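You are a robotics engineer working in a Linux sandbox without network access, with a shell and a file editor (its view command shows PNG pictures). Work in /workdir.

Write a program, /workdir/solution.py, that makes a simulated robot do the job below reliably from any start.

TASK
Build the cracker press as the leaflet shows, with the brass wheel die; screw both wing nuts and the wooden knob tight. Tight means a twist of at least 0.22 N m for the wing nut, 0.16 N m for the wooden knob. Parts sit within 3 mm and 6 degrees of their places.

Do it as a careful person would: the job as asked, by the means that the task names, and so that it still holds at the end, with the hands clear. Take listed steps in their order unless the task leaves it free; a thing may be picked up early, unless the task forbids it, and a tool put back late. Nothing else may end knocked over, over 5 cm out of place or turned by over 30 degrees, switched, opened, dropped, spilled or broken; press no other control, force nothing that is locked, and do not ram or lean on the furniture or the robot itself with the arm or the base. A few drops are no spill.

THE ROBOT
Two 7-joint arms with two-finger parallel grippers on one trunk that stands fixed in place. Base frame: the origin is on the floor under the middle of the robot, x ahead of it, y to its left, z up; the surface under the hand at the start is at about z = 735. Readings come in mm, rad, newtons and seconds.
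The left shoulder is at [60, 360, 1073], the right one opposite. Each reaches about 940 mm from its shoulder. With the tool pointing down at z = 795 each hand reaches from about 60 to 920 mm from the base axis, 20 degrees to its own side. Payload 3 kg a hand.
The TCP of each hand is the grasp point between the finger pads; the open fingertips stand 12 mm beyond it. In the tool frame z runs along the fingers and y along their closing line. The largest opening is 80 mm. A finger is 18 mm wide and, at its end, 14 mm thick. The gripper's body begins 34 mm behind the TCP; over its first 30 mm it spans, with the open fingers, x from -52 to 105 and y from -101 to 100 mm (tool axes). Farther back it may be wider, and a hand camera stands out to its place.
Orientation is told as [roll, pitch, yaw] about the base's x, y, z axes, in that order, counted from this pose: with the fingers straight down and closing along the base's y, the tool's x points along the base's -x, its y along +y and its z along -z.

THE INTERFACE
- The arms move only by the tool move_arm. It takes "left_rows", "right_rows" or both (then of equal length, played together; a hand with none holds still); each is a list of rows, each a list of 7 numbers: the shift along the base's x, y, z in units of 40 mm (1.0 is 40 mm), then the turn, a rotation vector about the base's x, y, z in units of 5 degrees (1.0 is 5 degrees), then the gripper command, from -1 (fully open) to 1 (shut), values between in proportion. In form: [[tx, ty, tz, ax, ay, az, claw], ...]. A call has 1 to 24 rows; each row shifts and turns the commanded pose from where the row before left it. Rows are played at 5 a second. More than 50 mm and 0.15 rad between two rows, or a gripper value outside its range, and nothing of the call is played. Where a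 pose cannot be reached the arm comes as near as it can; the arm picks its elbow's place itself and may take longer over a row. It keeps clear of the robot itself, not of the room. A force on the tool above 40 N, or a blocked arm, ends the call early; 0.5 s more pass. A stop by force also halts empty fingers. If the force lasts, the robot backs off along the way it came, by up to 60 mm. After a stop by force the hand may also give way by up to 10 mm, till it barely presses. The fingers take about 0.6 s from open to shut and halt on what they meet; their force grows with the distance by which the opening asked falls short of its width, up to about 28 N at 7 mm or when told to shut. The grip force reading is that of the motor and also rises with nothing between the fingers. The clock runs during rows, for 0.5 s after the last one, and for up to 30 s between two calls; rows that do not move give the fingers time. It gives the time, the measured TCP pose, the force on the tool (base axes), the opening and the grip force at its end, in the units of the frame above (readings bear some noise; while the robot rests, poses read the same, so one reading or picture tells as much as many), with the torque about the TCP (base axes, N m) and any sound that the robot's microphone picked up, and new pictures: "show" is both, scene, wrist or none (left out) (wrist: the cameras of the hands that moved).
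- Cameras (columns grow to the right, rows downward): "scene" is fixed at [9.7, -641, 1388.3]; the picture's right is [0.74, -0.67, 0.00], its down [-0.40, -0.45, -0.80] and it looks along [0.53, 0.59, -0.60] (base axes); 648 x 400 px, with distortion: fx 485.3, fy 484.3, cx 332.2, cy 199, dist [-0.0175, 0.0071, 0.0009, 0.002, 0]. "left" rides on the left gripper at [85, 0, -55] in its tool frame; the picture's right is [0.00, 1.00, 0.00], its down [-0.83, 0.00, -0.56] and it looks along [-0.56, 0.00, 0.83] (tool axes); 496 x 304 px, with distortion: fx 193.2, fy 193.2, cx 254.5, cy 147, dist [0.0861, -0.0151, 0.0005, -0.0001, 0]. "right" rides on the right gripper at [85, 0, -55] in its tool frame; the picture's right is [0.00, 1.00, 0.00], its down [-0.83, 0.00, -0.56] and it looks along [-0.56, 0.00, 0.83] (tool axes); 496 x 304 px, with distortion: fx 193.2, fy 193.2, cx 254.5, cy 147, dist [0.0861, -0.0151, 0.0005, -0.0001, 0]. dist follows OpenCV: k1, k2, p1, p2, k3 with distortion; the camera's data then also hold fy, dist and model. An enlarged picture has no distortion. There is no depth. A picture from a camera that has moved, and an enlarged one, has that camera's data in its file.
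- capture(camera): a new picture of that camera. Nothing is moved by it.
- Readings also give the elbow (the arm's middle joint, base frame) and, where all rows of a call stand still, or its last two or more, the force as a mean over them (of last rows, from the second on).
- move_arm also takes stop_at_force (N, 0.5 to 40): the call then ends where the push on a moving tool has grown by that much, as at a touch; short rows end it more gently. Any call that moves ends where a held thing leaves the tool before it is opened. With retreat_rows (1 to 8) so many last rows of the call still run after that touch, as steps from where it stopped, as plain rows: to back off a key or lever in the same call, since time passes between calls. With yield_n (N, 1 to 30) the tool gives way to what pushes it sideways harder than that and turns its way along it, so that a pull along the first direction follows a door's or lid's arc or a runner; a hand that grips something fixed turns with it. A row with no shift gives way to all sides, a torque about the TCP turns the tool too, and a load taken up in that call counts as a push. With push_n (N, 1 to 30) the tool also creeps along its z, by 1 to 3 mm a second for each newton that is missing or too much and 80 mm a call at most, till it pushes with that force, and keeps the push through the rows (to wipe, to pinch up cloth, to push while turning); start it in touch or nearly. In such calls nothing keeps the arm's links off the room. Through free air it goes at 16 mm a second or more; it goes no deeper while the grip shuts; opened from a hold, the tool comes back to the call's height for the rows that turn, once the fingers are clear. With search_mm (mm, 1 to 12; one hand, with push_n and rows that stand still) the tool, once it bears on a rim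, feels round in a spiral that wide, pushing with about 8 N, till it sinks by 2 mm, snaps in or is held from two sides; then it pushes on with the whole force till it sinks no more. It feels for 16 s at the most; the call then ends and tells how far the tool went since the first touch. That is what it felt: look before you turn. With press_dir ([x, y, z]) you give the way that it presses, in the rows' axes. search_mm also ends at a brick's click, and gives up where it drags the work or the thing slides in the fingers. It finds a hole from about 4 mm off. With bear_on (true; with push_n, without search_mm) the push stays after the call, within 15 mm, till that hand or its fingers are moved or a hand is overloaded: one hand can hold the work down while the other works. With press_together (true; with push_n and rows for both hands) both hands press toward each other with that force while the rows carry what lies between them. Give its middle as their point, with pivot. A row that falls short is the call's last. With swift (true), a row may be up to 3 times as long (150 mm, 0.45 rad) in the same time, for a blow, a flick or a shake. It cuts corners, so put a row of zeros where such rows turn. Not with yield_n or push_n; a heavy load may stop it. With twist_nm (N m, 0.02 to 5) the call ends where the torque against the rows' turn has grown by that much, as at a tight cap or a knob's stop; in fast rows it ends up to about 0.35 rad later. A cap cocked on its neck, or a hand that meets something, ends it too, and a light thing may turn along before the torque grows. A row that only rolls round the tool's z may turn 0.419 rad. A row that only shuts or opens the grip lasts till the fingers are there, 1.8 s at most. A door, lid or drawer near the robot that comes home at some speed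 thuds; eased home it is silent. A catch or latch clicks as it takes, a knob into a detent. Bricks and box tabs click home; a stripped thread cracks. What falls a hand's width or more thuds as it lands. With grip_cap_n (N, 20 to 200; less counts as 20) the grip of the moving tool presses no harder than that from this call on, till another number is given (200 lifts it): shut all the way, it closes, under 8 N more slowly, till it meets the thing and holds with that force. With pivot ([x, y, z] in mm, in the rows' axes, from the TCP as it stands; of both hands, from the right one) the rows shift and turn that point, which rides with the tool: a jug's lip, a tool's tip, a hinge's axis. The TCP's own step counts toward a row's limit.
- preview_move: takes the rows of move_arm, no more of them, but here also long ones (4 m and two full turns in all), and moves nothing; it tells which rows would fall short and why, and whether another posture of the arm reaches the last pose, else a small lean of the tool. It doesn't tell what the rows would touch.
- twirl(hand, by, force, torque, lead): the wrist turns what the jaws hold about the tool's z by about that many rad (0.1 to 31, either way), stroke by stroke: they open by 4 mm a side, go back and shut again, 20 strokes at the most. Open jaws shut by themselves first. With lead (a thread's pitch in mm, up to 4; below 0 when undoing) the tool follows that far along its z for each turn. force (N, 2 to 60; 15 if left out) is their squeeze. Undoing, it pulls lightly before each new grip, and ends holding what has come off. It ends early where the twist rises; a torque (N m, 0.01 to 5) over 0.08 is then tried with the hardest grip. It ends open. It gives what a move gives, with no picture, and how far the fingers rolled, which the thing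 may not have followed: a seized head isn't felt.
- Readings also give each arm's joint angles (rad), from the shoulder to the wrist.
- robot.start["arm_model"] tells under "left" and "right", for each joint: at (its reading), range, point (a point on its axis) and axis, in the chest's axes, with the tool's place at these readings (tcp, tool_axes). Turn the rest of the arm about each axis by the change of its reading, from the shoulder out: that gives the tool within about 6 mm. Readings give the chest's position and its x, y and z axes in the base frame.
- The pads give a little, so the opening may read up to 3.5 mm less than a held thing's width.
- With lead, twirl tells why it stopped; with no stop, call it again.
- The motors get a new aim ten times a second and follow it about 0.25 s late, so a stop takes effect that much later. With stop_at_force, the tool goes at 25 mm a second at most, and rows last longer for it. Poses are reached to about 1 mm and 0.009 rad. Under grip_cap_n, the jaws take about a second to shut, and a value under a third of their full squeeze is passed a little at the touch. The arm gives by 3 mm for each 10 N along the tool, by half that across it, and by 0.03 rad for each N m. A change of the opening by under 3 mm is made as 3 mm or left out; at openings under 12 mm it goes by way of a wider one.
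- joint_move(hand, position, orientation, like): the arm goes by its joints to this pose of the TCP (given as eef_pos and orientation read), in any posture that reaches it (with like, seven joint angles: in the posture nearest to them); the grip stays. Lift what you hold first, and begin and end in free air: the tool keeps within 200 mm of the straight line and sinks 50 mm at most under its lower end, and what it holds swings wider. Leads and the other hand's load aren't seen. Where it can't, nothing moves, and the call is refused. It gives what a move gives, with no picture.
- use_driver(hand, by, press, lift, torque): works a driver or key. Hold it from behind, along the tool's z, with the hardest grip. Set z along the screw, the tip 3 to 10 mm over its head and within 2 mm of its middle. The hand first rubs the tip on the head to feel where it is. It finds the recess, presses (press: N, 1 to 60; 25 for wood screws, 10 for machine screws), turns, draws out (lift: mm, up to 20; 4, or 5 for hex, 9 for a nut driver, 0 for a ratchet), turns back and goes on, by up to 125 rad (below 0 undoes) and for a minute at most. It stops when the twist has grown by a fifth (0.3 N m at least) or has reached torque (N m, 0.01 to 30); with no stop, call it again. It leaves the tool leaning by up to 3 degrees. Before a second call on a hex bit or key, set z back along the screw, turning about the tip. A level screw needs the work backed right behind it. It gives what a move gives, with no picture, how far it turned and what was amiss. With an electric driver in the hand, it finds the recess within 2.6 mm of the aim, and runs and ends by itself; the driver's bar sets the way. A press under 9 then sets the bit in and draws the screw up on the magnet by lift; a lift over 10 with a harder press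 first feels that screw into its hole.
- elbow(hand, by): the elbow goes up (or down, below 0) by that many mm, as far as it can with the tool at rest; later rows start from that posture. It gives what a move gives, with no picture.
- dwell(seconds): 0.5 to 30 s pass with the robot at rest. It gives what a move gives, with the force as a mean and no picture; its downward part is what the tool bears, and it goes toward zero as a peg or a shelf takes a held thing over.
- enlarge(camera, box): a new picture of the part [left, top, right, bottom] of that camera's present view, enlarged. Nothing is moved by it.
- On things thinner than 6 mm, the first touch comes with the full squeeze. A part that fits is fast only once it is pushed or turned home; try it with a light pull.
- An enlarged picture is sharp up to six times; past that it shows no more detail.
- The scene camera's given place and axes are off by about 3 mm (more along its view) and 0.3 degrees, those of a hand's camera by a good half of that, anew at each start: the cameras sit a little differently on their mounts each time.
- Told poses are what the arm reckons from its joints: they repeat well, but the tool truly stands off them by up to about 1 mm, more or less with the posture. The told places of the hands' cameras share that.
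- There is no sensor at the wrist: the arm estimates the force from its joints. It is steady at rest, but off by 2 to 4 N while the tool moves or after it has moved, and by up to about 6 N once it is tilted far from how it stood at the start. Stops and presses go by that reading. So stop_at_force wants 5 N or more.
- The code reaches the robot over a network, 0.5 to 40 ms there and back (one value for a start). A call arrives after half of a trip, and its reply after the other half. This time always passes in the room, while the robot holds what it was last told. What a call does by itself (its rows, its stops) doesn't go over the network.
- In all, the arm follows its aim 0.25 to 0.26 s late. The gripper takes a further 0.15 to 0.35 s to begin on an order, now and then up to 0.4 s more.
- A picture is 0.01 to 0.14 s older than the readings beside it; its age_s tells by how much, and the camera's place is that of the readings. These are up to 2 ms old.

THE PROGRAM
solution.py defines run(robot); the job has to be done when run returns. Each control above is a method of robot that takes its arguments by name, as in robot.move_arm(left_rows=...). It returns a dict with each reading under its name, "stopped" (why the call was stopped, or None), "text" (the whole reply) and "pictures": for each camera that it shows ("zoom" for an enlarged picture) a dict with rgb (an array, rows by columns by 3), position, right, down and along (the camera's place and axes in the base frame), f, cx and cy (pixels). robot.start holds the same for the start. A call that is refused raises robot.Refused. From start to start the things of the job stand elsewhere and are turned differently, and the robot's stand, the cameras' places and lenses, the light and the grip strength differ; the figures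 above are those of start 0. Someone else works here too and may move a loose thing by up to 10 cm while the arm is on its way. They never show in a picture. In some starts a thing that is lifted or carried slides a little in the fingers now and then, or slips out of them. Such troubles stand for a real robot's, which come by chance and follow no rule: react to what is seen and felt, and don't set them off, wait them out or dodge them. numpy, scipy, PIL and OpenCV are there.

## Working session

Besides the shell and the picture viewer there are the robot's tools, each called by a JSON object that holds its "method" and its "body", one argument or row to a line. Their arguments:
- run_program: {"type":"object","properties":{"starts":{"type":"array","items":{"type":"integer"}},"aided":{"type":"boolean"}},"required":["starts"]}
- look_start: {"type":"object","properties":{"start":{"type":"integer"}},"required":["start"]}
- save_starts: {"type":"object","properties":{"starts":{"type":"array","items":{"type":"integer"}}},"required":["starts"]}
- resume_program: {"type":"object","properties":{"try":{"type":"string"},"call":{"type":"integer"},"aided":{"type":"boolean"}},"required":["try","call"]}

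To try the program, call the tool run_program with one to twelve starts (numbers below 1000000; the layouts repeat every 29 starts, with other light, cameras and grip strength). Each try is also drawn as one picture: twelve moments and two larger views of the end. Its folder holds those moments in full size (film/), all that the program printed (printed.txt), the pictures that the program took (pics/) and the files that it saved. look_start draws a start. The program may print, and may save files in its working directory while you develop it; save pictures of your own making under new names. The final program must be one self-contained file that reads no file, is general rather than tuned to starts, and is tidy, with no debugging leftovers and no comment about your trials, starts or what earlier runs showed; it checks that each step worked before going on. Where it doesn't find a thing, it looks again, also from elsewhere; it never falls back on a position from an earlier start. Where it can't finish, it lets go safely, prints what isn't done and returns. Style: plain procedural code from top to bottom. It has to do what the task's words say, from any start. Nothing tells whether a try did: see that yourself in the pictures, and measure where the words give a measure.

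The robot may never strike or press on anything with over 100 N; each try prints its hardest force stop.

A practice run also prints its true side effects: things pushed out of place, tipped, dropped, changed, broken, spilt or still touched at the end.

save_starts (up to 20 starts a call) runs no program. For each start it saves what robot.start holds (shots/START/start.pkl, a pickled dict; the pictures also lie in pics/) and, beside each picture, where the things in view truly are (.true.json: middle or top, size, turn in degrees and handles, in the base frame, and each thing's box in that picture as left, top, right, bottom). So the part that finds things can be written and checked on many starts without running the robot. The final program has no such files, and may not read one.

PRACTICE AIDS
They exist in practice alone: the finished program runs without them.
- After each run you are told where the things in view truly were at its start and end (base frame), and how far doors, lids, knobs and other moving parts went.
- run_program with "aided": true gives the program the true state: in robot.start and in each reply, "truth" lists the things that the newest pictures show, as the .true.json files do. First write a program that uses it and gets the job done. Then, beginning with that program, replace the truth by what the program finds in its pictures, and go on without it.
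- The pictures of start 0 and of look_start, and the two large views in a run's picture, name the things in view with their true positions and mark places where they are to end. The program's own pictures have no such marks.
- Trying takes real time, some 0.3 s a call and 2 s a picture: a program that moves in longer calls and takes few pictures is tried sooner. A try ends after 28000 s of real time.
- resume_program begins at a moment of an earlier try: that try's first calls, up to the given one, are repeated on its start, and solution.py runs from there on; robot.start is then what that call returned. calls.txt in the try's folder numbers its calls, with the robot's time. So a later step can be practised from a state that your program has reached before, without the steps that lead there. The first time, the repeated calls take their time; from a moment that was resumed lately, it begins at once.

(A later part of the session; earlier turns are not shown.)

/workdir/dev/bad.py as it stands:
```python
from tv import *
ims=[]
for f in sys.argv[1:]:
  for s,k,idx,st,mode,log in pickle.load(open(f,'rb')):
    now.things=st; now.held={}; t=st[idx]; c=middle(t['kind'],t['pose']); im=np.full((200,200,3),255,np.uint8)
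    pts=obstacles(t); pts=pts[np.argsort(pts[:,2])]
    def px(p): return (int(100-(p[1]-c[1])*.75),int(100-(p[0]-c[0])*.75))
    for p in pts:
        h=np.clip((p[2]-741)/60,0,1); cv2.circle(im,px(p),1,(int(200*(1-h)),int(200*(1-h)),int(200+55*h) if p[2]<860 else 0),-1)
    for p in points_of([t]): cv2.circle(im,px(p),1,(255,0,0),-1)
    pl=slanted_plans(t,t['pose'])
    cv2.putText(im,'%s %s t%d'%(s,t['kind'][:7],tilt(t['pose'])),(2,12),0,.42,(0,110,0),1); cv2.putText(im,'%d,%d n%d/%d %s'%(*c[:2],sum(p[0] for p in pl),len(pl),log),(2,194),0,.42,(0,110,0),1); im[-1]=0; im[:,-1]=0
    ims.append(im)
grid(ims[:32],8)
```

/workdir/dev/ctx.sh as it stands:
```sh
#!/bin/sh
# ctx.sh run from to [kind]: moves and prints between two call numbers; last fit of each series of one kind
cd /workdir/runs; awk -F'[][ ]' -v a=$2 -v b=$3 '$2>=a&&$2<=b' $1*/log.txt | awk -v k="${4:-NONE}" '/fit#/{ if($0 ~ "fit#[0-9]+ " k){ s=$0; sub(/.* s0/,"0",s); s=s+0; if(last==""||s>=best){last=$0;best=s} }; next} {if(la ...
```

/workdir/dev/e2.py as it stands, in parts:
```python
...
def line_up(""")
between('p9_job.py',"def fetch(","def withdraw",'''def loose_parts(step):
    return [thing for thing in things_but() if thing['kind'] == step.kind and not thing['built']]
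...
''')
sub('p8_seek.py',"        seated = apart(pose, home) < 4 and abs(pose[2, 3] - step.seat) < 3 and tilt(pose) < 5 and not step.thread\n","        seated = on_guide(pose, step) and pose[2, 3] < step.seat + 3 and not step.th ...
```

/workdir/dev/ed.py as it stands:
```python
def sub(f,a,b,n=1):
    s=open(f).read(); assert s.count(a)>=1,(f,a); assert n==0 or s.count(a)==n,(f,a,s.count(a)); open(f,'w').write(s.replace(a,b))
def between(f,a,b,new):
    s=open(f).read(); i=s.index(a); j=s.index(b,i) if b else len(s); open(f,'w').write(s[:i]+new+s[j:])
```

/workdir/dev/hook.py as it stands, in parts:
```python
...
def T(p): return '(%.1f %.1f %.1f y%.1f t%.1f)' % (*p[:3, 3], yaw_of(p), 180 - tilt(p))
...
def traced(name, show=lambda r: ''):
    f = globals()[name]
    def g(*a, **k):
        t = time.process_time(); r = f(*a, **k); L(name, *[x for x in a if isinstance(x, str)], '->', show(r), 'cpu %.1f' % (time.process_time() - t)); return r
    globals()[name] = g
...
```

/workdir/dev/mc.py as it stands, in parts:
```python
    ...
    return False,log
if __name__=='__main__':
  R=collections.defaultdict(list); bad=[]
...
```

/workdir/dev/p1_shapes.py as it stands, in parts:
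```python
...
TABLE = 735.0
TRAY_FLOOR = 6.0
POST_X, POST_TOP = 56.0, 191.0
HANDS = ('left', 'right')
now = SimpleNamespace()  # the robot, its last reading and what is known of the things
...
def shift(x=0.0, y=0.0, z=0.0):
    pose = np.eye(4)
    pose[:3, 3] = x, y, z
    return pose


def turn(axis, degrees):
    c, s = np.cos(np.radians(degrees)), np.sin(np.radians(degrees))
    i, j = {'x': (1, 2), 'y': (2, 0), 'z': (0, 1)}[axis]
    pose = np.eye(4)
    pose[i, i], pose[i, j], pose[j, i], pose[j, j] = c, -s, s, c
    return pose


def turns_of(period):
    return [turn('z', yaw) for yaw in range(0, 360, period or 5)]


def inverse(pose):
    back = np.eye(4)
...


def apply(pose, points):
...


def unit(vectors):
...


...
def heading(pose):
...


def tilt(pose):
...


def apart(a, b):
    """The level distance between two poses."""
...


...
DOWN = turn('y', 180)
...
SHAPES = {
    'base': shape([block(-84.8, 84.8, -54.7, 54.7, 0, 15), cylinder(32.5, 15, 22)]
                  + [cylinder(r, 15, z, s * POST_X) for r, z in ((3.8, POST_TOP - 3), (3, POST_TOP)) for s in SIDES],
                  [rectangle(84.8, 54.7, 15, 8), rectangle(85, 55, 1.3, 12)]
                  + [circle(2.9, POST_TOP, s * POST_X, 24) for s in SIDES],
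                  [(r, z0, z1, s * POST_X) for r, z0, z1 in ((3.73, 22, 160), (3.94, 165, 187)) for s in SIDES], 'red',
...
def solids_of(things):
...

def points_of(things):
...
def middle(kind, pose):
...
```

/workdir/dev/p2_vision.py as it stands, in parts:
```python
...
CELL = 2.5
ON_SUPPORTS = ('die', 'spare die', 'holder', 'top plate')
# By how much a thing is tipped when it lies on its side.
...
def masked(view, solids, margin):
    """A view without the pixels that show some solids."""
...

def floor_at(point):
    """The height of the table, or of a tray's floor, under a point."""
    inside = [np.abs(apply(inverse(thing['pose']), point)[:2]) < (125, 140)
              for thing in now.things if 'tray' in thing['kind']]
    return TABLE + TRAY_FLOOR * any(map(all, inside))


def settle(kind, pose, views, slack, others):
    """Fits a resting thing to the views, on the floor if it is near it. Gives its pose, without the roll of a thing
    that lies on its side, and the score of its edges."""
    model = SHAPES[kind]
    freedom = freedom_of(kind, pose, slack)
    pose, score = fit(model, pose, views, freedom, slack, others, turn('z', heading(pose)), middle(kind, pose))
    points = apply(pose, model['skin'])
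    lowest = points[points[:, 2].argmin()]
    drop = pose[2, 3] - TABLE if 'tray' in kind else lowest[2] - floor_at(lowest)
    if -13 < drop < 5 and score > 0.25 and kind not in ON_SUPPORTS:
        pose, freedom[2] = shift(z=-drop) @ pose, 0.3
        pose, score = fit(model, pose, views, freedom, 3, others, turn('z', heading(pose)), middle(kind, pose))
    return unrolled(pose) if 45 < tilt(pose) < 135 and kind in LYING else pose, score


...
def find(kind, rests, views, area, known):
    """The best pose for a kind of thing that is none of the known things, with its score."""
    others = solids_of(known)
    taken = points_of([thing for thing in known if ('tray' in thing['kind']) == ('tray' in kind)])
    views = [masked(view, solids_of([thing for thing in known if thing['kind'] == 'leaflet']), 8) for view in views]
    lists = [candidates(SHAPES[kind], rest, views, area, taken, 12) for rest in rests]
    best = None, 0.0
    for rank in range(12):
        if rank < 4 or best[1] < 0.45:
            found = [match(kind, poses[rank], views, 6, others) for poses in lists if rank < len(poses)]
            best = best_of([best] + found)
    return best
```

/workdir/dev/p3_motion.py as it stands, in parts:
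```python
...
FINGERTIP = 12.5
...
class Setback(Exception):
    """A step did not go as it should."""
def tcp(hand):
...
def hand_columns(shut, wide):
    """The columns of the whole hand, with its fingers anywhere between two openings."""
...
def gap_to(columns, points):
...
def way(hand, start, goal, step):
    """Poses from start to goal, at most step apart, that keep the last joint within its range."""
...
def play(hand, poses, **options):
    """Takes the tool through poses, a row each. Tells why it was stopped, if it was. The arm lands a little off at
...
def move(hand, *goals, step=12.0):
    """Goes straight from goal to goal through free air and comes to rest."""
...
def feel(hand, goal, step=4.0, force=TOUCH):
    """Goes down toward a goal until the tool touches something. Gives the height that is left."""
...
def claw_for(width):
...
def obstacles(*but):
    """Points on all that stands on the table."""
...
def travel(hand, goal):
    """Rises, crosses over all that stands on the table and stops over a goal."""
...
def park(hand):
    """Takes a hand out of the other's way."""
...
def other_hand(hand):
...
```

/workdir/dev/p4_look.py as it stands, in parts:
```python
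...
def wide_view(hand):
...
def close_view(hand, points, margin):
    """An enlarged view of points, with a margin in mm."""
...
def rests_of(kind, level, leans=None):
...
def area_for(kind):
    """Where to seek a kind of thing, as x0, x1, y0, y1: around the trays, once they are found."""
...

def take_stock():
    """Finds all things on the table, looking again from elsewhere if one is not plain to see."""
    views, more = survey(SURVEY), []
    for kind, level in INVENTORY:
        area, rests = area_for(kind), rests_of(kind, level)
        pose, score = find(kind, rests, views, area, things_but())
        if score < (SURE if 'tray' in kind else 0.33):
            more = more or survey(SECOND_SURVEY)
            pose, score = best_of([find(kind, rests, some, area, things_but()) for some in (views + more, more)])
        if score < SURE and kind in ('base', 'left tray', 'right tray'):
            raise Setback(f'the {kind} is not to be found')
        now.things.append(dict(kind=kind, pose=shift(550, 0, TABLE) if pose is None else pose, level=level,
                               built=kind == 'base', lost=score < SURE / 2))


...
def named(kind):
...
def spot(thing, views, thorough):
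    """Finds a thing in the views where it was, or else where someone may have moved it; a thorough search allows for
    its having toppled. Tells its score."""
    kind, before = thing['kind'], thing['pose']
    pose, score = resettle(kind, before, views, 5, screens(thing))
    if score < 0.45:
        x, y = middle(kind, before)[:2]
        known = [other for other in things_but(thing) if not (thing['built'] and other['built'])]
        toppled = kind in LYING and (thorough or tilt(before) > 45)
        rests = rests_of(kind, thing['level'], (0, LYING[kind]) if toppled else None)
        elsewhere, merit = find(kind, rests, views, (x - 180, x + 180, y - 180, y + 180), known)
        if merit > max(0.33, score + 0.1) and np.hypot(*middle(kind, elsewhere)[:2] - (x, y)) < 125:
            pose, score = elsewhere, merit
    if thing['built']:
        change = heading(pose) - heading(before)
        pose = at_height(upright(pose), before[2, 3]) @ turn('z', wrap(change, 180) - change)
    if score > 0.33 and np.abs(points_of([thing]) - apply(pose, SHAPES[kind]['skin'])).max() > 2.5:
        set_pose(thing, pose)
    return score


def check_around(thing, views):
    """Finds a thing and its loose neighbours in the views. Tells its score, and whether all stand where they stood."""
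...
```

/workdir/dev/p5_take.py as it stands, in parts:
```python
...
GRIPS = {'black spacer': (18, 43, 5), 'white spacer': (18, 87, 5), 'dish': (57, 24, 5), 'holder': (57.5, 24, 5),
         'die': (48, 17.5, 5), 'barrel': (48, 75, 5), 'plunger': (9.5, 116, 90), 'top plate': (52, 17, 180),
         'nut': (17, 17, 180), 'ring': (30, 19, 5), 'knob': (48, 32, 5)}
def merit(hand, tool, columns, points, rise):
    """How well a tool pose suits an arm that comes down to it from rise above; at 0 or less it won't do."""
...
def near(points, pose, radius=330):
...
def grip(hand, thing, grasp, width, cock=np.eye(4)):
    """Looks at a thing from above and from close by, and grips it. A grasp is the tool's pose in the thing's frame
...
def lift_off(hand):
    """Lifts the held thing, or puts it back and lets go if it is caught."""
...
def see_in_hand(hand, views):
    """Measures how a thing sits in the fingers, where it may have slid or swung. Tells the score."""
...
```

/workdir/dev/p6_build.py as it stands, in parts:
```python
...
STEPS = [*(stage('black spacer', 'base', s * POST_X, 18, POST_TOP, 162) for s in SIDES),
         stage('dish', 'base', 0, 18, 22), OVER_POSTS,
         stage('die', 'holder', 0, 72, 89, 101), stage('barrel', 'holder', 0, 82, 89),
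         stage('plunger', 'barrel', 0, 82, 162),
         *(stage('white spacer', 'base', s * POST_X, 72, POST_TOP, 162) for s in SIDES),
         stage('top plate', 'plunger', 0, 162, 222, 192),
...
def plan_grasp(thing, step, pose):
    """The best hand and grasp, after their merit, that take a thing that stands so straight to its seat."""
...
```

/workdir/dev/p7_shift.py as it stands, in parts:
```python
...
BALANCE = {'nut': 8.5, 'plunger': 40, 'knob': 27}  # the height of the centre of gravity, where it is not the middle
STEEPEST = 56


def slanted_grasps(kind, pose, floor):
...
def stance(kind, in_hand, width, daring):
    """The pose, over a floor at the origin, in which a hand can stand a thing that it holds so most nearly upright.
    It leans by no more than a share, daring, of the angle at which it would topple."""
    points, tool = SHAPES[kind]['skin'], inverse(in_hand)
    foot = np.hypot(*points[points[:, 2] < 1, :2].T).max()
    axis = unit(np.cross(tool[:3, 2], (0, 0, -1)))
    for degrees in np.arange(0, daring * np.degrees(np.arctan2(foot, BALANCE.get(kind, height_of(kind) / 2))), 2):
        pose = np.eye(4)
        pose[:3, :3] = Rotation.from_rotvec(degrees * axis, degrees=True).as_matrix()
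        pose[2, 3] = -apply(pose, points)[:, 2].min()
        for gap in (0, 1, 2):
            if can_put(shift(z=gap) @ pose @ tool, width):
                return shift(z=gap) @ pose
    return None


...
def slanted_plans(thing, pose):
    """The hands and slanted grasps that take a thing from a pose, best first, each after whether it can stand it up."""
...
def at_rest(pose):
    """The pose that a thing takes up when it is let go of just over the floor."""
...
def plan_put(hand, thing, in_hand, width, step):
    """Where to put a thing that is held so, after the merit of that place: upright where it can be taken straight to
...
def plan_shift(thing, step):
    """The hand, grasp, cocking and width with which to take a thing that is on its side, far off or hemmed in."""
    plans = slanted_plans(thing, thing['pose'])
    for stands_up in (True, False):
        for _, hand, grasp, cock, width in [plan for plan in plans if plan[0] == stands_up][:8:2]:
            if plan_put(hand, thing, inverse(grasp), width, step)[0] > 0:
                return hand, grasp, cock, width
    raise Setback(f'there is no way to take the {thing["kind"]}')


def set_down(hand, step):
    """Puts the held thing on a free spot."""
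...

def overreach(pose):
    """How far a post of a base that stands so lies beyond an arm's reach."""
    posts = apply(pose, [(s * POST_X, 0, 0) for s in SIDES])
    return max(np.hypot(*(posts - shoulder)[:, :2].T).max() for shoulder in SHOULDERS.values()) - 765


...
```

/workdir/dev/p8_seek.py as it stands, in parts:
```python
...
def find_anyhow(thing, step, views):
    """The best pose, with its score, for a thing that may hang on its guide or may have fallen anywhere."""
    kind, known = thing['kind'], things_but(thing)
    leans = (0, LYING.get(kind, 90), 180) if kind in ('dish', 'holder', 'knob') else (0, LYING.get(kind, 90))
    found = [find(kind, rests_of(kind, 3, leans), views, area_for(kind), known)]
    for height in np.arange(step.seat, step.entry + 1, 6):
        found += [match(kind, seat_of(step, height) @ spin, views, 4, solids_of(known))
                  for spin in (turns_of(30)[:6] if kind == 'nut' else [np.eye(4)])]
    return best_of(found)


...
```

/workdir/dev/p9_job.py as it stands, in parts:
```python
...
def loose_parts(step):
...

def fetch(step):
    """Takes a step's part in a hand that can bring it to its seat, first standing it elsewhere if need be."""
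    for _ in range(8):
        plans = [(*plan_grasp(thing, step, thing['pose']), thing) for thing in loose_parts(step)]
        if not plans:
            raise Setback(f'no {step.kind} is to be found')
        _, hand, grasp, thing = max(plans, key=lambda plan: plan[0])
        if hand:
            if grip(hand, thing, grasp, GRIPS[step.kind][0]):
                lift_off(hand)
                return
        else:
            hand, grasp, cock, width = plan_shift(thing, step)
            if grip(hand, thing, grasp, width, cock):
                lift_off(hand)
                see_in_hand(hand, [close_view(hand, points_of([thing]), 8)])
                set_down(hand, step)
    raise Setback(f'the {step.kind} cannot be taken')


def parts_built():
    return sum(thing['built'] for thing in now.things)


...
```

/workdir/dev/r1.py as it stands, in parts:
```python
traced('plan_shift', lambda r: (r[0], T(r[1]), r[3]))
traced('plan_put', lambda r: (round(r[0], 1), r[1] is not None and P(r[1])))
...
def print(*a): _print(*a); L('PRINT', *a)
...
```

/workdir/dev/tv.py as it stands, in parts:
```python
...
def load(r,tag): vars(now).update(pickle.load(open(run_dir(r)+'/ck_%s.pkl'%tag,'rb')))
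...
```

```bash
cd /workdir/dev; cat > e.py <<'EOF'
from ed import *
sub('p7_shift.py','''    """The hand, grasp, cocking and width with which to take a thing that is on its side, far off or hemmed in."""''',
'''    """The hand, grasp, cocking and width, if any, with which to take a thing that is on its side or hard to get at."""''')
sub('p7_shift.py','''    raise Setback(f'there is no way to take the {thing["kind"]}')
''','''    return None
''')
sub('p7_shift.py','''def overreach(pose):''','''def relocate(thing, step):
    """Takes a thing any way it can be taken and puts it where it is easier to take. Tells whether there was a way."""
    plan = plan_shift(thing, step)
    if plan:
        hand, grasp, cock, width = plan
        if grip(hand, thing, grasp, width, cock):
            lift_off(hand)
            see_in_hand(hand, [close_view(hand, points_of([thing]), 8)])
            set_down(hand, step)
    return bool(plan)


def behind(thing, course):
    """Poses in which shut fingers stand just behind a thing, to shove it along the x of a course; the best first."""
    body, centre, poses = points_of([thing]), middle(thing['kind'], thing['pose']), []
    for lean, aside, spin in product((0, -15, 15, -30, 30), (0, -6, 6), turns_of(90)):
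        tip = shift(*centre[:2], floor_at(centre) + 2.5 + abs(lean) / 6) @ course @ shift(y=aside) @ spin
        tool = tip @ DOWN @ turn('y', lean) @ shift(z=-FINGERTIP)
        while gap_to(SHUT, apply(inverse(tool), body)) < 5:
            tool = shift(*-3 * course[:3, 0]) @ tool
        if gap_to(SHUT[:2], apply(inverse(tool), body)) < 11:
            poses.append(tool)
    return poses


def plan_shove(thing, step):
    """The hand, tool pose and stride, if any, that shove a thing to where it can be taken. One that would roll is
    shoved along its axis if that can be done."""
    pose, body = thing['pose'], points_of([thing])
    points = near(obstacles(thing), pose, 450)
    tree = cKDTree(points)
    room = min(tree.query(body)[0].min() - 1, 3)
    axis = turn('z', np.degrees(np.arctan2(pose[1, 2], pose[0, 2])) if tilt(pose) > 45 else heading(named('base')['pose']))
    courses = sorted((axis @ spin for spin in turns_of(15)), key=lambda course: -abs(course[:3, 0] @ axis[:3, 0]))
    for course in courses:
        ways = [(hand, tool) for tool in behind(thing, course) for hand in HANDS]
        for length in range(0, 131, 10):
            stride = shift(*length * course[:3, 0])
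            ways = [(hand, tool) for hand, tool in ways if merit(hand, stride @ tool, SHUT, points, 180) > 0]
            if not ways or tree.query(apply(stride, body))[0].min() < room:
                break
            if length % 30 == 10 and length > 10 and (
                    plan_grasp(thing, step, stride @ pose)[1] or slanted_plans(thing, stride @ pose)):
                return *ways[0], stride
    return None


def shove(thing, step):
    """Shoves a thing that cannot be gripped into the open. Tells whether there was a way."""
    plan = plan_shove(thing, step)
    if plan:
        hand, tool, stride = plan
        park(other_hand(hand))
        now.claw[hand] = claw_for(0)
        travel(hand, shift(z=60) @ tool)
        if check_around(thing, [wide_view(hand)])[1]:
            move(hand, shift(z=30) @ tool)
            if feel(hand, tool) < 3:
                play(hand, way(hand, now.aim[hand], shift(*1.05 * stride[:3, 3]) @ tool, 4), stop_at_force=15)
                thing['pose'] = shift(*0.9 * (tcp(hand) - tool)[:2, 3]) @ thing['pose']
            move(hand, shift(*-5 * unit(stride[:3, 3])) @ now.aim[hand], step=5)
            move(hand, shift(z=90) @ now.aim[hand])
            check_around(thing, [wide_view(hand)])
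    return bool(plan)


def overreach(pose):''')
sub('p7_shift.py','''STEEPEST = 56
''','''STEEPEST = 56
SHUT = hand_columns(0, 0)
''')
between('p9_job.py','def fetch(step):','def parts_built','''def fetch(step):
    """Takes a step's part in a hand that can bring it to its seat, first moving it elsewhere if need be."""
    for _ in range(10):
        parts = loose_parts(step)
        if not parts:
            raise Setback(f'no {step.kind} is to be found')
        plans = [(*plan_grasp(thing, step, thing['pose']), thing) for thing in parts]
        _, hand, grasp, thing = max(plans, key=lambda plan: plan[0])
        if hand:
            if grip(hand, thing, grasp, GRIPS[step.kind][0]):
                lift_off(hand)
                return
        elif not any(attempt(part, step) for attempt in (relocate, shove) for part in parts):
            break
    thing['lost'] = True
    raise Setback(f'the {step.kind} cannot be taken')


''')
EOF
python e.py
cat > mc2.py <<'EOF'
from tv import *
import sys,copy
def solve(step,t):
    log=[]
    for n in range(7):
        if plan_grasp(t,step,t['pose'])[1]: return True,log
        p=plan_shift(t,step)
        if p:
            hand,grasp,cock,width=p
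            pose=plan_put(hand,t,inverse(grasp),width,step)[1]; t['pose']=at_rest(pose); log.append(round(tilt(pose)))
        else:
            c=time.process_time(); p=plan_shove(t,step)
            if not p: return False,log+['none %.0fs'%(time.process_time()-c)]
            t['pose']=p[2]@t['pose']; log.append('shove %s lean%.0f %.0fs'%(p[2][:2,3].round(),180-tilt(p[1]),time.process_time()-c))
    return False,log
if __name__=='__main__':
  bad=[]
  for n,(s,k,idx,st,mode,log) in enumerate(pickle.load(open(sys.argv[1],'rb'))):
    now.things=copy.deepcopy(st); now.held={}; t=now.things[idx]; c=middle(t['kind'],t['pose']); tl=tilt(t['pose'])
    ok,lg=solve(STEPS[k],t); print(n,s,t['kind'],'t%d'%tl,c.round(),mode,ok,lg,flush=True)
    if not ok: bad.append((s,k,idx,st,mode,lg))
  pickle.dump(bad,open(sys.argv[1].replace('bad','worse'),'wb'))
EOF
(timeout 560 python mc2.py bad1.pkl > o1.txt 2>&1 &  timeout 560 python mc2.py bad2.pkl > o2.txt 2>&1; wait); cat o1.txt o2.txt
```

```text
0 10 nut t90 [544. -84. 743.] press True ['shove [-30.  27.] lean15 7s', 90, 22]
1 14 nut t90 [ 775. -102.  743.] press False ['none 20s']
2 3 nut t90 [667. -89. 743.] press True ['shove [-39.  -7.] lean15 35s', 90, 14]
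3 12 white spacer t90 [920. 225. 744.] near False ['none 7s']
4 18 barrel t90 [770.  30. 759.] press False ['none 25s']
5 2 top plate t0 [916. 177. 741.] near False ['none 21s']
6 16 barrel t90 [654.  15. 759.] press False ['none 26s']
7 0 white spacer t90 [755. 116. 744.] near True ['shove [-14. -37.] lean0 1s', 92, 0]
8 7 top plate t0 [860. 193. 741.] near True ['shove [ 1. 40.] lean30 11s', 0]
9 9 ring t90 [ 428. -289.  756.] near True ['shove [ 2. 40.] lean0 1s', 10]
10 0 plunger t97 [ 628. -120.  748.] press True ['shove [90. 43.] lean15 8s', 100, 2]
11 3 nut t0 [550. -22. 746.] press True ['shove [-31. -63.] lean30 29s', 0]
0 10 knob t62 [752.   7. 754.] press False ['none 18s']
1 4 white spacer t90 [771. 295. 750.] near True ['shove [-40.  -0.] lean15 2s', 88, 6]
2 7 dish t0 [805. -50. 744.] press False ['none 12s']
3 10 white spacer t90 [707. -75. 744.] press True ['shove [ 18. -36.] lean30 24s', 88, 4]
4 9 ring t90 [560.  72. 750.] press True ['shove [ 43. -55.] lean30 5s', 20]
5 0 black spacer t90 [ 538. -175.  744.] press True ['shove [117.  57.] lean15 4s', 88, 8]
6 10 black spacer t90 [783. 186. 744.] near False ['none 10s']
7 17 plunger t97 [645. -78. 748.] press False ['none 31s']
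8 17 nut t90 [670. -85. 743.] press True ['shove [-14. -37.] lean15 13s', 14]
9 4 white spacer t90 [574. -15. 744.] press True ['shove [126. -34.] lean0 8s', 92, 0]
10 14 ring t90 [734.  71. 750.] press True ['shove [66. 24.] lean15 23s', 92, 26]
11 9 plunger t97 [366.  43. 748.] press True ['shove [-5. 70.] lean30 2s', 0]
12 14 nut t0 [584.  91. 746.] press True ['shove [40. -6.] lean0 5s', 0]
13 7 top plate t0 [ 778. -151.  741.] press True ['shove [ 19. -35.] lean30 28s', 0]
14 16 nut t0 [493. -65. 746.] press True ['shove [ 68. -17.] lean15 3s']
```

```bash
cd /workdir/dev; sed -i 's/grid(ims\[:32\],8)/grid(ims[:32],5)/' bad.py; sed -i 's/\*\.75/*.6/g' bad.py; python bad.py worse1.pkl worse2.pkl
```

```text
(no output)
```

View /workdir/dev/m.png

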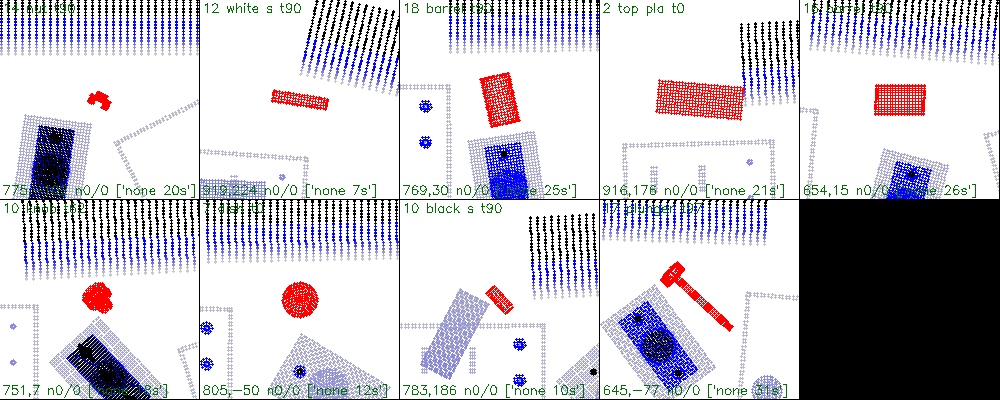

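```bash
cd /workdir/dev; cat > e.py <<'EOF'
from ed import *
between('p2_vision.py','def floor_at(point):','def settle(','''def floor_at(point):
    """The height of what lies under a point: a tray's floor, the base or the table."""
    for thing in now.things:
        *half, height = FLOORS.get(thing['kind'], (0, 0, 0))
        if (np.abs(apply(inverse(thing['pose']), point)[:2]) < half).all():
            return TABLE + height
    return TABLE


''')
sub('p2_vision.py',"drop = pose[2, 3] - TABLE if 'tray' in kind else","drop = pose[2, 3] - TABLE if kind in FLOORS else")
sub('p2_vision.py',"ON_SUPPORTS = (","""# What other things may rest on: half its length, half its width, and its height.
FLOORS = {'left tray': (125, 140, 6), 'right tray': (125, 140, 6), 'base': (85, 55, 18)}
ON_SUPPORTS = (""")
sub('p1_shapes.py',"TRAY_FLOOR = 6.0\n","")
sub('p2_vision.py',"""    views = [masked(view, solids_of([thing for thing in known if thing['kind'] == 'leaflet']), 8)""","""    taken = taken[taken[:, 2] > apply(rests[0], SHAPES[kind]['skin'])[:, 2].min()]
    views = [masked(view, solids_of([thing for thing in known if thing['kind'] == 'leaflet']), 8)""")
sub('p8_seek.py',"""    found = [find(kind, rests_of(kind, 3, leans), views, area_for(kind), known)]
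""","""    found = [find(kind, rests_of(kind, level, leans), views, area, known)
             for level, area in ((3, area_for(kind)), (18, square_around(named('base')['pose'], 110)))]
""")
sub('p4_look.py',"""def take_stock():""","""def square_around(pose, half):
    x, y = pose[:2, 3]
    return x - half, x + half, y - half, y + half


def take_stock():""")
sub('p4_look.py',"""        x, y = middle(kind, before)[:2]
""","""        centre = shift(*middle(kind, before))
""")
sub('p4_look.py',"(x - 180, x + 180, y - 180, y + 180), known)","square_around(centre, 180), known)")
sub('p4_look.py',"np.hypot(*middle(kind, elsewhere)[:2] - (x, y)) < 125","apart(shift(*middle(kind, elsewhere)), centre) < 125")
sub('r1.py',"traced('plan_shift', lambda r: (r[0], T(r[1]), r[3]))","traced('plan_shift', lambda r: r and (r[0], T(r[1]), r[3]))\ntraced('plan_shove', lambda r: r and (r[0], T(r[1]), r[2][:2, 3]))")
EOF
python e.py; grep -n TRAY_FLOOR p*.py; ./build.sh r1.py; cat stock.py; (timeout 500 python stock.py 0 > o1.txt 2>&1 & timeout 500 python stock.py 1 > o2.txt 2>&1; wait); cat o1.txt o2.txt | cut -c1-220
```

```text
from tv import *
import sys
out={}
for s,log,tr in logs():
    if s%2!=int(sys.argv[1]): continue
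    views=views_of(log); now.things=[]
    globals()['survey']=lambda p: views
    import tv; tv.survey=lambda p: views
    t=time.process_time(); take_stock()
    truth={(t['name'],tuple(t['centre'])):t for e in log for t in e.get('truth') or []}
    bad=[]
    for th in now.things:
        c=[t for t in truth.values() if NAMES.get(t['name'])==th['kind']]
        if c:
            e=min(np.linalg.norm(middle(th['kind'],th['pose'])[:2]-t['centre'][:2]) for t in c)
            z=min(c,key=lambda t:np.linalg.norm(middle(th['kind'],th['pose'])[:2]-t['centre'][:2]))['centre'][2]-middle(th['kind'],th['pose'])[2]
            if e>3 or abs(z)>3 and 'tray' not in th['kind']: bad.append((th['kind'],round(e),round(z)))
    print(s,len(now.things),bad,'cpu %.0f'%(time.process_time()-t),flush=True)
    pickle.dump(now.things,open('/workdir/dev/stock/%d.pkl'%s,'wb'))
12 19 [('die', 1, 3), ('knob', 4, 1), ('spare die', 0, 3)] cpu 58
2 19 [('right tray', 3, 0), ('top plate', 3, 1)] cpu 35
0 19 [] cpu 21
10 19 [] cpu 20
14 19 [('left tray', 3, 0)] cpu 33
16 19 [('dish', 1, -9), ('black spacer', 13, 0)] cpu 24
18 19 [('nut', 6, 0)] cpu 34
4 19 [('left tray', 3, 0), ('top plate', 6, -1)] cpu 23
6 19 [('right tray', 3, 0)] cpu 30
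5 19 [('left tray', 3, 0), ('die', 3, -1), ('spare die', 3, 0), ('nut', 3, 0)] cpu 38
7 19 [] cpu 30
1 19 [('base', 3, 0), ('top plate', 3, 0), ('black spacer', 4, 0), ('black spacer', 5, 0), ('nut', 1, -6)] cpu 20
17 19 [('dish', 3, 0)] cpu 21
19 19 [] cpu 20
3 19 [('spare die', 0, 4)] cpu 23
9 19 [] cpu 37
```

{"method": "run_program", "body": {
  "starts": [7,8,0,15],
  "aided": true
}}

```text
start 7: the program ran to its end; ended at 1262 s after 709 calls; force stops 0; side effects: none; picture: runs/030_start7/film.png
truly, at the start (base frame, mm): press base middle [678.0, -113.0, 830.0], turned 59.0 degrees; steel drip dish middle [570.0, 115.0, 750.0], turned -90.0 degrees; short black spacer middle [501.0, 187.0, 758.0], turned 34.0 degrees; long white spacer middle [700.0, 105.0, 786.0], turned -90.0 degrees; short black spacer middle [637.0, 134.0, 764.0], turned 65.0 degrees; long white spacer middle [760.0, 105.0, 786.0], turned -90.0 degrees; die holder middle [654.0, 233.0, 759.0], turned -47.0 degrees; red top plate middle [842.0, 193.0, 747.0], turned -13.0 degrees; brass wheel die middle [586.0, -386.0, 752.0], turned -102.0 degrees; press barrel middle [651.0, -474.0, 781.0], turned -156.0 degrees; plunger middle [728.0, -340.0, 811.0], turned 126.0 degrees; blue stop ring middle [523.0, -451.0, 748.0], turned -176.0 degrees; wing nut middle [500.0, -308.0, 749.0], turned -85.0 degrees; wing nut middle [514.0, -391.0, 749.0], turned -79.0 degrees; wooden knob middle [579.0, -465.0, 761.0], turned -102.0 degrees; press parts tray middle [655.0, 190.0, 747.0], turned -90.0 degrees
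truly, at the end (base frame, mm): press base middle [677.0, -112.0, 830.0], turned 60.0 degrees; steel drip dish middle [678.0, -112.0, 762.0], turned -56.0 degrees; long white spacer middle [649.0, -160.0, 852.0], turned -165.0 degrees; short black spacer middle [649.0, -160.0, 776.0], turned 16.0 degrees; die holder middle [678.0, -112.0, 811.0], turned -120.0 degrees; red top plate middle [678.0, -112.0, 903.0], turned 60.0 degrees; press barrel middle [678.0, -112.0, 857.0], turned -98.0 degrees; plunger middle [678.0, -111.0, 887.0], turned 151.0 degrees; blue stop ring middle [677.0, -112.0, 916.0], turned -129.0 degrees; wing nut middle [649.0, -160.0, 920.0], turned 115.0 degrees; wing nut middle [705.0, -63.0, 920.0], turned -61.0 degrees; wooden knob middle [678.0, -111.0, 965.0], turned 20.0 degrees; press fittings tray middle [606.0, -391.0, 741.0], turned -102.0 degrees; steel ribbon die middle [603.0, -310.0, 752.0], turned -102.0 degrees; yellow t-shirt middle [699.0, 636.0, 770.0], its own corners (two of the hem, then the upper outer ends) [[723.0, 576.0, 736.0], [676.0, 627.0, 736.0], [710.0, 742.0, 736.0], [738.0, 661.0, 736.0]], the middle of its top edge [720.0, 652.0, 812.0], 17% lying open; press parts tray middle [655.0, 190.0, 747.0], turned -90.0 degrees
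black spacer: the black spacer slipped out of the fingers
plunger: the plunger does not go on
plunger: the plunger does not go on
knob: the knob slipped out of the fingers

start 8: the program ran to its end; ended at 968 s after 589 calls; force stops 0; side effects: none; picture: runs/030_start8/film.png
truly, at the start (base frame, mm): press base middle [677.0, 8.0, 830.0], turned -103.0 degrees; steel drip dish middle [626.0, 199.0, 750.0], turned -91.0 degrees; short black spacer middle [730.0, 424.0, 758.0], turned 5.0 degrees; long white spacer middle [755.0, 187.0, 786.0], turned -91.0 degrees; short black spacer middle [685.0, 202.0, 764.0], turned 19.0 degrees; long white spacer middle [815.0, 186.0, 786.0], turned -91.0 degrees; die holder middle [692.0, 308.0, 761.0], turned -91.0 degrees; red top plate middle [800.0, 281.0, 755.0], turned -55.0 degrees; brass wheel die middle [667.0, -252.0, 752.0], turned -84.0 degrees; press barrel middle [758.0, -167.0, 781.0], turned -84.0 degrees; plunger middle [738.0, -278.0, 811.0], turned -95.0 degrees; blue stop ring middle [627.0, -328.0, 748.0], turned 99.0 degrees; wing nut middle [557.0, -202.0, 749.0], turned 121.0 degrees; wing nut middle [565.0, -294.0, 749.0], turned -109.0 degrees; wooden knob middle [725.0, -352.0, 761.0], turned -24.0 degrees; steel ribbon die middle [659.0, -174.0, 752.0], turned -84.0 degrees
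truly, at the end (base frame, mm): press base middle [678.0, 8.0, 830.0], turned -103.0 degrees; steel drip dish middle [677.0, 10.0, 762.0], turned -34.0 degrees; short black spacer middle [665.0, -47.0, 776.0], turned -41.0 degrees; long white spacer middle [665.0, -46.0, 852.0], turned -110.0 degrees; short black spacer middle [690.0, 62.0, 776.0], turned 10.0 degrees; long white spacer middle [690.0, 63.0, 852.0], turned -99.0 degrees; die holder middle [677.0, 8.0, 811.0], turned -103.0 degrees; red top plate middle [677.0, 8.0, 903.0], turned -103.0 degrees; press barrel middle [677.0, 9.0, 857.0], turned -98.0 degrees; plunger middle [677.0, 8.0, 887.0], turned -104.0 degrees; blue stop ring middle [677.0, 7.0, 916.0], turned 125.0 degrees; wing nut middle [665.0, -46.0, 920.0], turned 123.0 degrees; wing nut middle [690.0, 63.0, 920.0], turned 135.0 degrees; wooden knob middle [677.0, 8.0, 966.0], turned 101.0 degrees; press fittings tray middle [687.0, -250.0, 741.0], turned -84.0 degrees; press parts tray middle [712.0, 273.0, 747.0], turned -91.0 degrees

start 0: the program ran to its end; ended at 978 s after 581 calls; force stops 0; side effects: none; picture: runs/030_start0/film.png
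truly, at the start (base frame, mm): press base middle [538.0, -72.0, 830.0], turned -158.0 degrees; steel drip dish middle [539.0, 108.0, 750.0], turned -73.0 degrees; short black spacer middle [433.0, 117.0, 764.0], turned 180.0 degrees; long white spacer middle [598.0, 104.0, 786.0], turned -94.0 degrees; short black spacer middle [481.0, 228.0, 764.0], turned -152.0 degrees; long white spacer middle [658.0, 100.0, 786.0], turned -94.0 degrees; die holder middle [542.0, 229.0, 761.0], turned -94.0 degrees; red top plate middle [704.0, 224.0, 751.0], turned -83.0 degrees; brass wheel die middle [554.0, -361.0, 752.0], turned -89.0 degrees; press barrel middle [652.0, -284.0, 781.0], turned -89.0 degrees; plunger middle [622.0, -368.0, 811.0], turned -112.0 degrees; blue stop ring middle [477.0, -437.0, 748.0], turned -89.0 degrees; wing nut middle [515.0, -459.0, 749.0], turned 98.0 degrees; wing nut middle [476.0, -357.0, 751.0], turned -89.0 degrees; wooden knob middle [585.0, -447.0, 761.0], turned 83.0 degrees; press parts tray middle [559.0, 193.0, 747.0], turned -94.0 degrees
truly, at the end (base frame, mm): press base middle [539.0, -72.0, 830.0], turned -158.0 degrees; steel drip dish middle [539.0, -71.0, 762.0], turned -156.0 degrees; short black spacer middle [487.0, -93.0, 776.0], turned 172.0 degrees; long white spacer middle [487.0, -93.0, 852.0], turned -117.0 degrees; short black spacer middle [590.0, -51.0, 776.0], turned 143.0 degrees; long white spacer middle [591.0, -51.0, 852.0], turned -113.0 degrees; die holder middle [539.0, -72.0, 811.0], turned -158.0 degrees; red top plate middle [539.0, -72.0, 903.0], turned -158.0 degrees; press barrel middle [539.0, -72.0, 857.0], turned -68.0 degrees; plunger middle [539.0, -72.0, 887.0], turned -68.0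 degrees; blue stop ring middle [539.0, -73.0, 916.0], turned -42.0 degrees; wing nut middle [591.0, -51.0, 920.0], turned 118.0 degrees; wing nut middle [487.0, -93.0, 920.0], turned -52.0 degrees; wooden knob middle [539.0, -72.0, 965.0], turned -146.0 degrees; press fittings tray middle [574.0, -360.0, 741.0], turned -89.0 degrees; steel ribbon die middle [552.0, -283.0, 752.0], turned -89.0 degrees
top plate: the top plate does not go on

start 15: the program ran to its end; ended at 486 s after 288 calls; force stops 0; side effects: none; picture: runs/030_start15/film.png
truly, at the start (base frame, mm): press base middle [738.0, -6.0, 830.0], turned 84.0 degrees; steel drip dish middle [598.0, 214.0, 750.0], turned -148.0 degrees; short black spacer middle [543.0, 358.0, 758.0], turned 106.0 degrees; long white spacer middle [750.0, 155.0, 786.0], turned -90.0 degrees; short black spacer middle [710.0, 178.0, 764.0], turned -69.0 degrees; long white spacer middle [810.0, 155.0, 786.0], turned -90.0 degrees; die holder middle [685.0, 275.0, 761.0], turned -90.0 degrees; red top plate middle [785.0, 275.0, 755.0], turned -90.0 degrees; brass wheel die middle [664.0, -336.0, 752.0], turned -94.0 degrees; press barrel middle [769.0, -269.0, 781.0], turned -94.0 degrees; plunger middle [763.0, -349.0, 811.0], turned -94.0 degrees; blue stop ring middle [617.0, -401.0, 748.0], turned -66.0 degrees; wing nut middle [592.0, -252.0, 751.0], turned -94.0 degrees; wing nut middle [667.0, -435.0, 749.0], turned 75.0 degrees; wooden knob middle [740.0, -439.0, 761.0], turned -47.0 degrees; steel ribbon die middle [670.0, -258.0, 752.0], turned -94.0 degrees
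truly, at the end (base frame, mm): press base middle [697.0, -8.0, 830.0], turned 84.0 degrees; steel drip dish middle [696.0, -7.0, 762.0], turned 132.0 degrees; short black spacer middle [703.0, 48.0, 776.0], turned 98.0 degrees; long white spacer middle [750.0, 154.0, 786.0], turned -90.0 degrees; short black spacer middle [692.0, -63.0, 776.0], turned -74.0 degrees; long white spacer middle [810.0, 154.0, 786.0], turned -90.0 degrees; die holder middle [698.0, -8.0, 812.0], turned -96.0 degrees; red top plate middle [784.0, 274.0, 755.0], turned -90.0 degrees; brass wheel die middle [697.0, -8.0, 812.0], turned -97.0 degrees; press barrel middle [769.0, -269.0, 781.0], turned -94.0 degrees; plunger middle [763.0, -349.0, 811.0], turned -94.0 degrees; blue stop ring middle [617.0, -401.0, 748.0], turned -66.0 degrees; wing nut middle [592.0, -252.0, 751.0], turned -94.0 degrees; wing nut middle [668.0, -433.0, 749.0], turned 75.0 degrees; wooden knob middle [740.0, -439.0, 761.0], turned -47.0 degrees; press fittings tray middle [684.0, -338.0, 741.0], turned -94.0 degrees
black spacer: the black spacer slipped out of the fingers
die: the die slipped out of the fingers
die: the fingers did not close on the die
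die: the fingers did not close on the die
die: the fingers did not close on the die
die: the fingers did not close on the die
die: the fingers did not close on the die
die: the fingers did not close on the die
die: the fingers did not close on the die
die: the fingers did not close on the die
NOT DONE 4
```

```bash
cd /workdir/dev; grep -n "checkpoint\|PRINT" ../runs/030_start15/log.txt | head -20; n=$(grep "die slipped" ../runs/030_start15/log.txt | head -1 | awk -F'[][ ]' '{print $2}'); ./ctx.sh 030_start15 $((n-16)) $((n+22)) die 170
```

```text
44:[36 60s] ==== checkpoint stock real 170
81:[47 109s] ==== checkpoint base real 240
103:[57 126s] PRINT black spacer: the black spacer slipped out of the fingers
200:[87 175s] ==== checkpoint 0 real 371
300:[139 269s] ==== checkpoint 1 real 580
350:[162 302s] ==== checkpoint 2 real 662
402:[185 336s] ==== checkpoint 3 real 728
471:[202 364s] PRINT die: the die slipped out of the fingers
501:[224 405s] PRINT die: the fingers did not close on the die
512:[233 416s] PRINT die: the fingers did not close on the die
523:[242 427s] PRINT die: the fingers did not close on the die
534:[251 438s] PRINT die: the fingers did not close on the die
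545:[260 449s] PRINT die: the fingers did not close on the die
556:[269 460s] PRINT die: the fingers did not close on the die
567:[278 471s] PRINT die: the fingers did not close on the die
578:[287 482s] PRINT die: the fingers did not close on the die
579:[287 482s] PRINT NOT DONE 4
580:[287 482s] ==== checkpoint fail real 956
[186 340s]    mv l 19 (459.2 430.5 1029.6 y0.1 t0.3) w68.9 q7 -8   
[187 343s]    mv r 10 (663.7 -336.9 912.7 y50.3 t0.2) w60.7 q7 -54   
[188 343s] fit#245 die [68] (664.9 -335.2 742.2 h0.0 t0.0) moved [ 1.2  1.  -2.6] s0.78 err [ 0.9  0.8 -4.8] yaw -94 tilt 0
[188 343s] find barrel (769.9 -269.1 740.9 h-0.0 t0.0) s0.39
[189 347s]    mv r 9 (664.2 -335.1 789.9 y50.2 t0.0) w60.7 q7 -58   
[190 347s] fit#275 die [69] (663.5 -336.2 747.1 h-0.0 t0.0) moved [-0.  0.  0.] s0.81 err [-0.5 -0.2  0.1] yaw -94 tilt 0
[191 348s]    mv r 3 (662.9 -335.7 769.9 y50.1 t0.1) w60.7 q7 -59   
[192 350s]    mv r 2 (662.8 -336.3 764.8 y49.6 t0.4) w60.7 q7 -59 {7.0}  
[193 351s]    mv r 1 (662.6 -336.4 764.5 y49.7 t0.3) w46.0 q7 -59   
[194 353s]    mv r 4 (662.9 -336.4 794.4 y49.7 t0.3) w46.0 q7 -58 {25}  
[195 356s]    mv r 16 (676.6 20.7 958.9 y123.6 t0.2) w46.0 q7 -92   
[198 360s]    mv r 12 (718.8 17.4 959.9 y48.9 t0.3) w46.0 q7 -23   
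[201 360s] fit#300 die [72, 74] (719.6 18.6 941.8 h-1.1 t0.9) moved [-0.8  0.   0.6] s0.74 err [-0.4  0.5 -0.2] yaw -96 tilt 0
[202 364s]    mv r 13 (696.2 -8.8 873.1 y48.9 t0.1) w0.0 q7 -25  STOP the held thing left the tool; the commanded pose is now the measured o 
[202 364s] PRINT die: the die slipped out of the fingers
[203 365s]    mv r 1 (696.1 -8.9 872.7 y48.9 t0.1) w12.1 q7 -25   
[204 367s]    mv r 6 (696.2 -9.0 912.9 y48.9 t0.0) w12.1 q7 -25   
[205 370s]    mv r 16 (669.1 21.3 1020.4 y-46.1 t15.1) w80.1 q7 64   
[207 374s]    mv r 12 (662.2 -27.5 1020.2 y29.0 t15.1) w80.1 q7 -4   
[209 376s]    mv r 12 (707.2 -46.2 1019.9 y104.0 t15.0) w80.1 q7 -72   
[210 376s] find die (596.3 -235.9 761.8 h69.0 t90.1) s0.04
[210 376s] find die (657.3 2.9 753.7 h-0.0 t0.0) s0.09
[210 376s] fit#304 die [75, 76, 77] (696.2 -7.8 819.0 h83.7 t0.0) moved [0. 0. 0.] s0.00 err [ 0.2  0.2 12. ] yaw -97 tilt 0
[210 376s] find_anyhow -> ('(657.3 2.9 753.7 h-0.0 t0.0)', (0.09081032818858245)) cpu 2.6
[211 383s]    mv r 17 (459.7 -429.6 1030.0 y-0.2 t0.3) w80.1 q7 1   
[212 387s]    mv l 17 (667.7 40.9 1019.9 y-106.3 t15.0) w79.9 q7 -65   
[214 391s]    mv l 13 (622.7 23.4 1020.5 y-30.9 t14.8) w79.9 q7 2   
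[216 394s]    mv l 13 (628.7 -24.8 1020.1 y44.4 t15.1) w79.9 q7 69   
[217 394s] find die None s0.00
[217 394s] find die (732.7 -6.8 776.6 h87.3 t90.0) s0.07
[217 394s] fit#307 die [78, 79, 80] (695.5 -4.7 821.6 h83.7 t0.0) moved [3.1 1.1 2.6] s0.64 err [-0.5  3.3 14.6] yaw -97 tilt 0
[217 394s] find_anyhow -> ('(695.5 -4.7 821.6 h83.7 t0.0)', (0.5288124497581718)) cpu 0.8
[218 400s]    mv l 18 (696.4 -3.9 954.0 y-71.5 t0.2) w60.9 q7 -37   
[219 400s] fit#308 die [81] (694.8 -5.5 819.8 h83.7 t0.0) moved [-0.9  0.6 -1.8] s0.96 err [-1.2  2.5 12.8] yaw -97 tilt 0
[220 402s]    mv l 7 (695.5 -4.5 869.1 y-71.4 t0.2) w60.9 q7 -36   
[221 402s] fit#310 die [82] (693.7 -1.3 823.1 h83.7 t0.0) moved [4.  1.5 3.4] s0.82 err [-2.3  6.7 16.1] yaw -97 tilt 0
[222 403s]    mv l 3 (694.5 -5.5 849.7 y-71.4 t0.2) w60.9 q7 -36   
[223 404s]    mv l 3 (694.7 -5.3 837.5 y-71.4 t0.3) w60.9 q7 -35 {7.0}  
[224 405s]    mv l 1 (694.7 -5.2 837.3 y-71.0 t0.3) w0.0 q7 -35   
[224 405s] PRINT die: the fingers did not close on the die
```

```bash
cd /workdir/dev; grep -n "checkpoint\|PRINT" ../runs/030_start7/log.txt | cut -c1-90 | tr '\n' ';'; echo; grep -n "PRINT" ../runs/030_start0/log.txt
```

```text
34:[20 18s] ==== checkpoint stock real 106;60:[27 65s] ==== checkpoint base real 165;81:[36 81s] PRINT black spacer: the black spacer slipped out of the fingers;176:[66 133s] ==== checkpoint 0 real 318;242:[102 189s] ==== checkpoint 1 real 438;295:[125 219s] ==== checkpoint 2 real 515;357:[151 266s] ==== checkpoint 3 real 638;429:[175 304s] ==== checkpoint 4 real 713;489:[198 336s] ==== checkpoint 5 real 784;547:[221 401s] PRINT plunger: the plunger does not go on;594:[236 455s] PRINT plunger: the plunger does not go on;644:[263 492s] ==== checkpoint 6 real 1201;717:[302 561s] ==== checkpoint 7 real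 1310;765:[326 596s] ==== checkpoint 8 real 1366;842:[372 666s] ==== checkpoint 9 real 1494;1070:[485 865s] ==== checkpoint 10 real 1893;1254:[583 1038s] ==== checkpoint 11 real 2280;1305:[605 1068s] ==== checkpoint 12 real 2333;1318:[613 1079s] PRINT knob: the knob slipped out of the fingers;1427:[708 1257s] ==== checkpoint 13 real 2721;
558:[254 440s] PRINT top plate: the top plate does not go on
```

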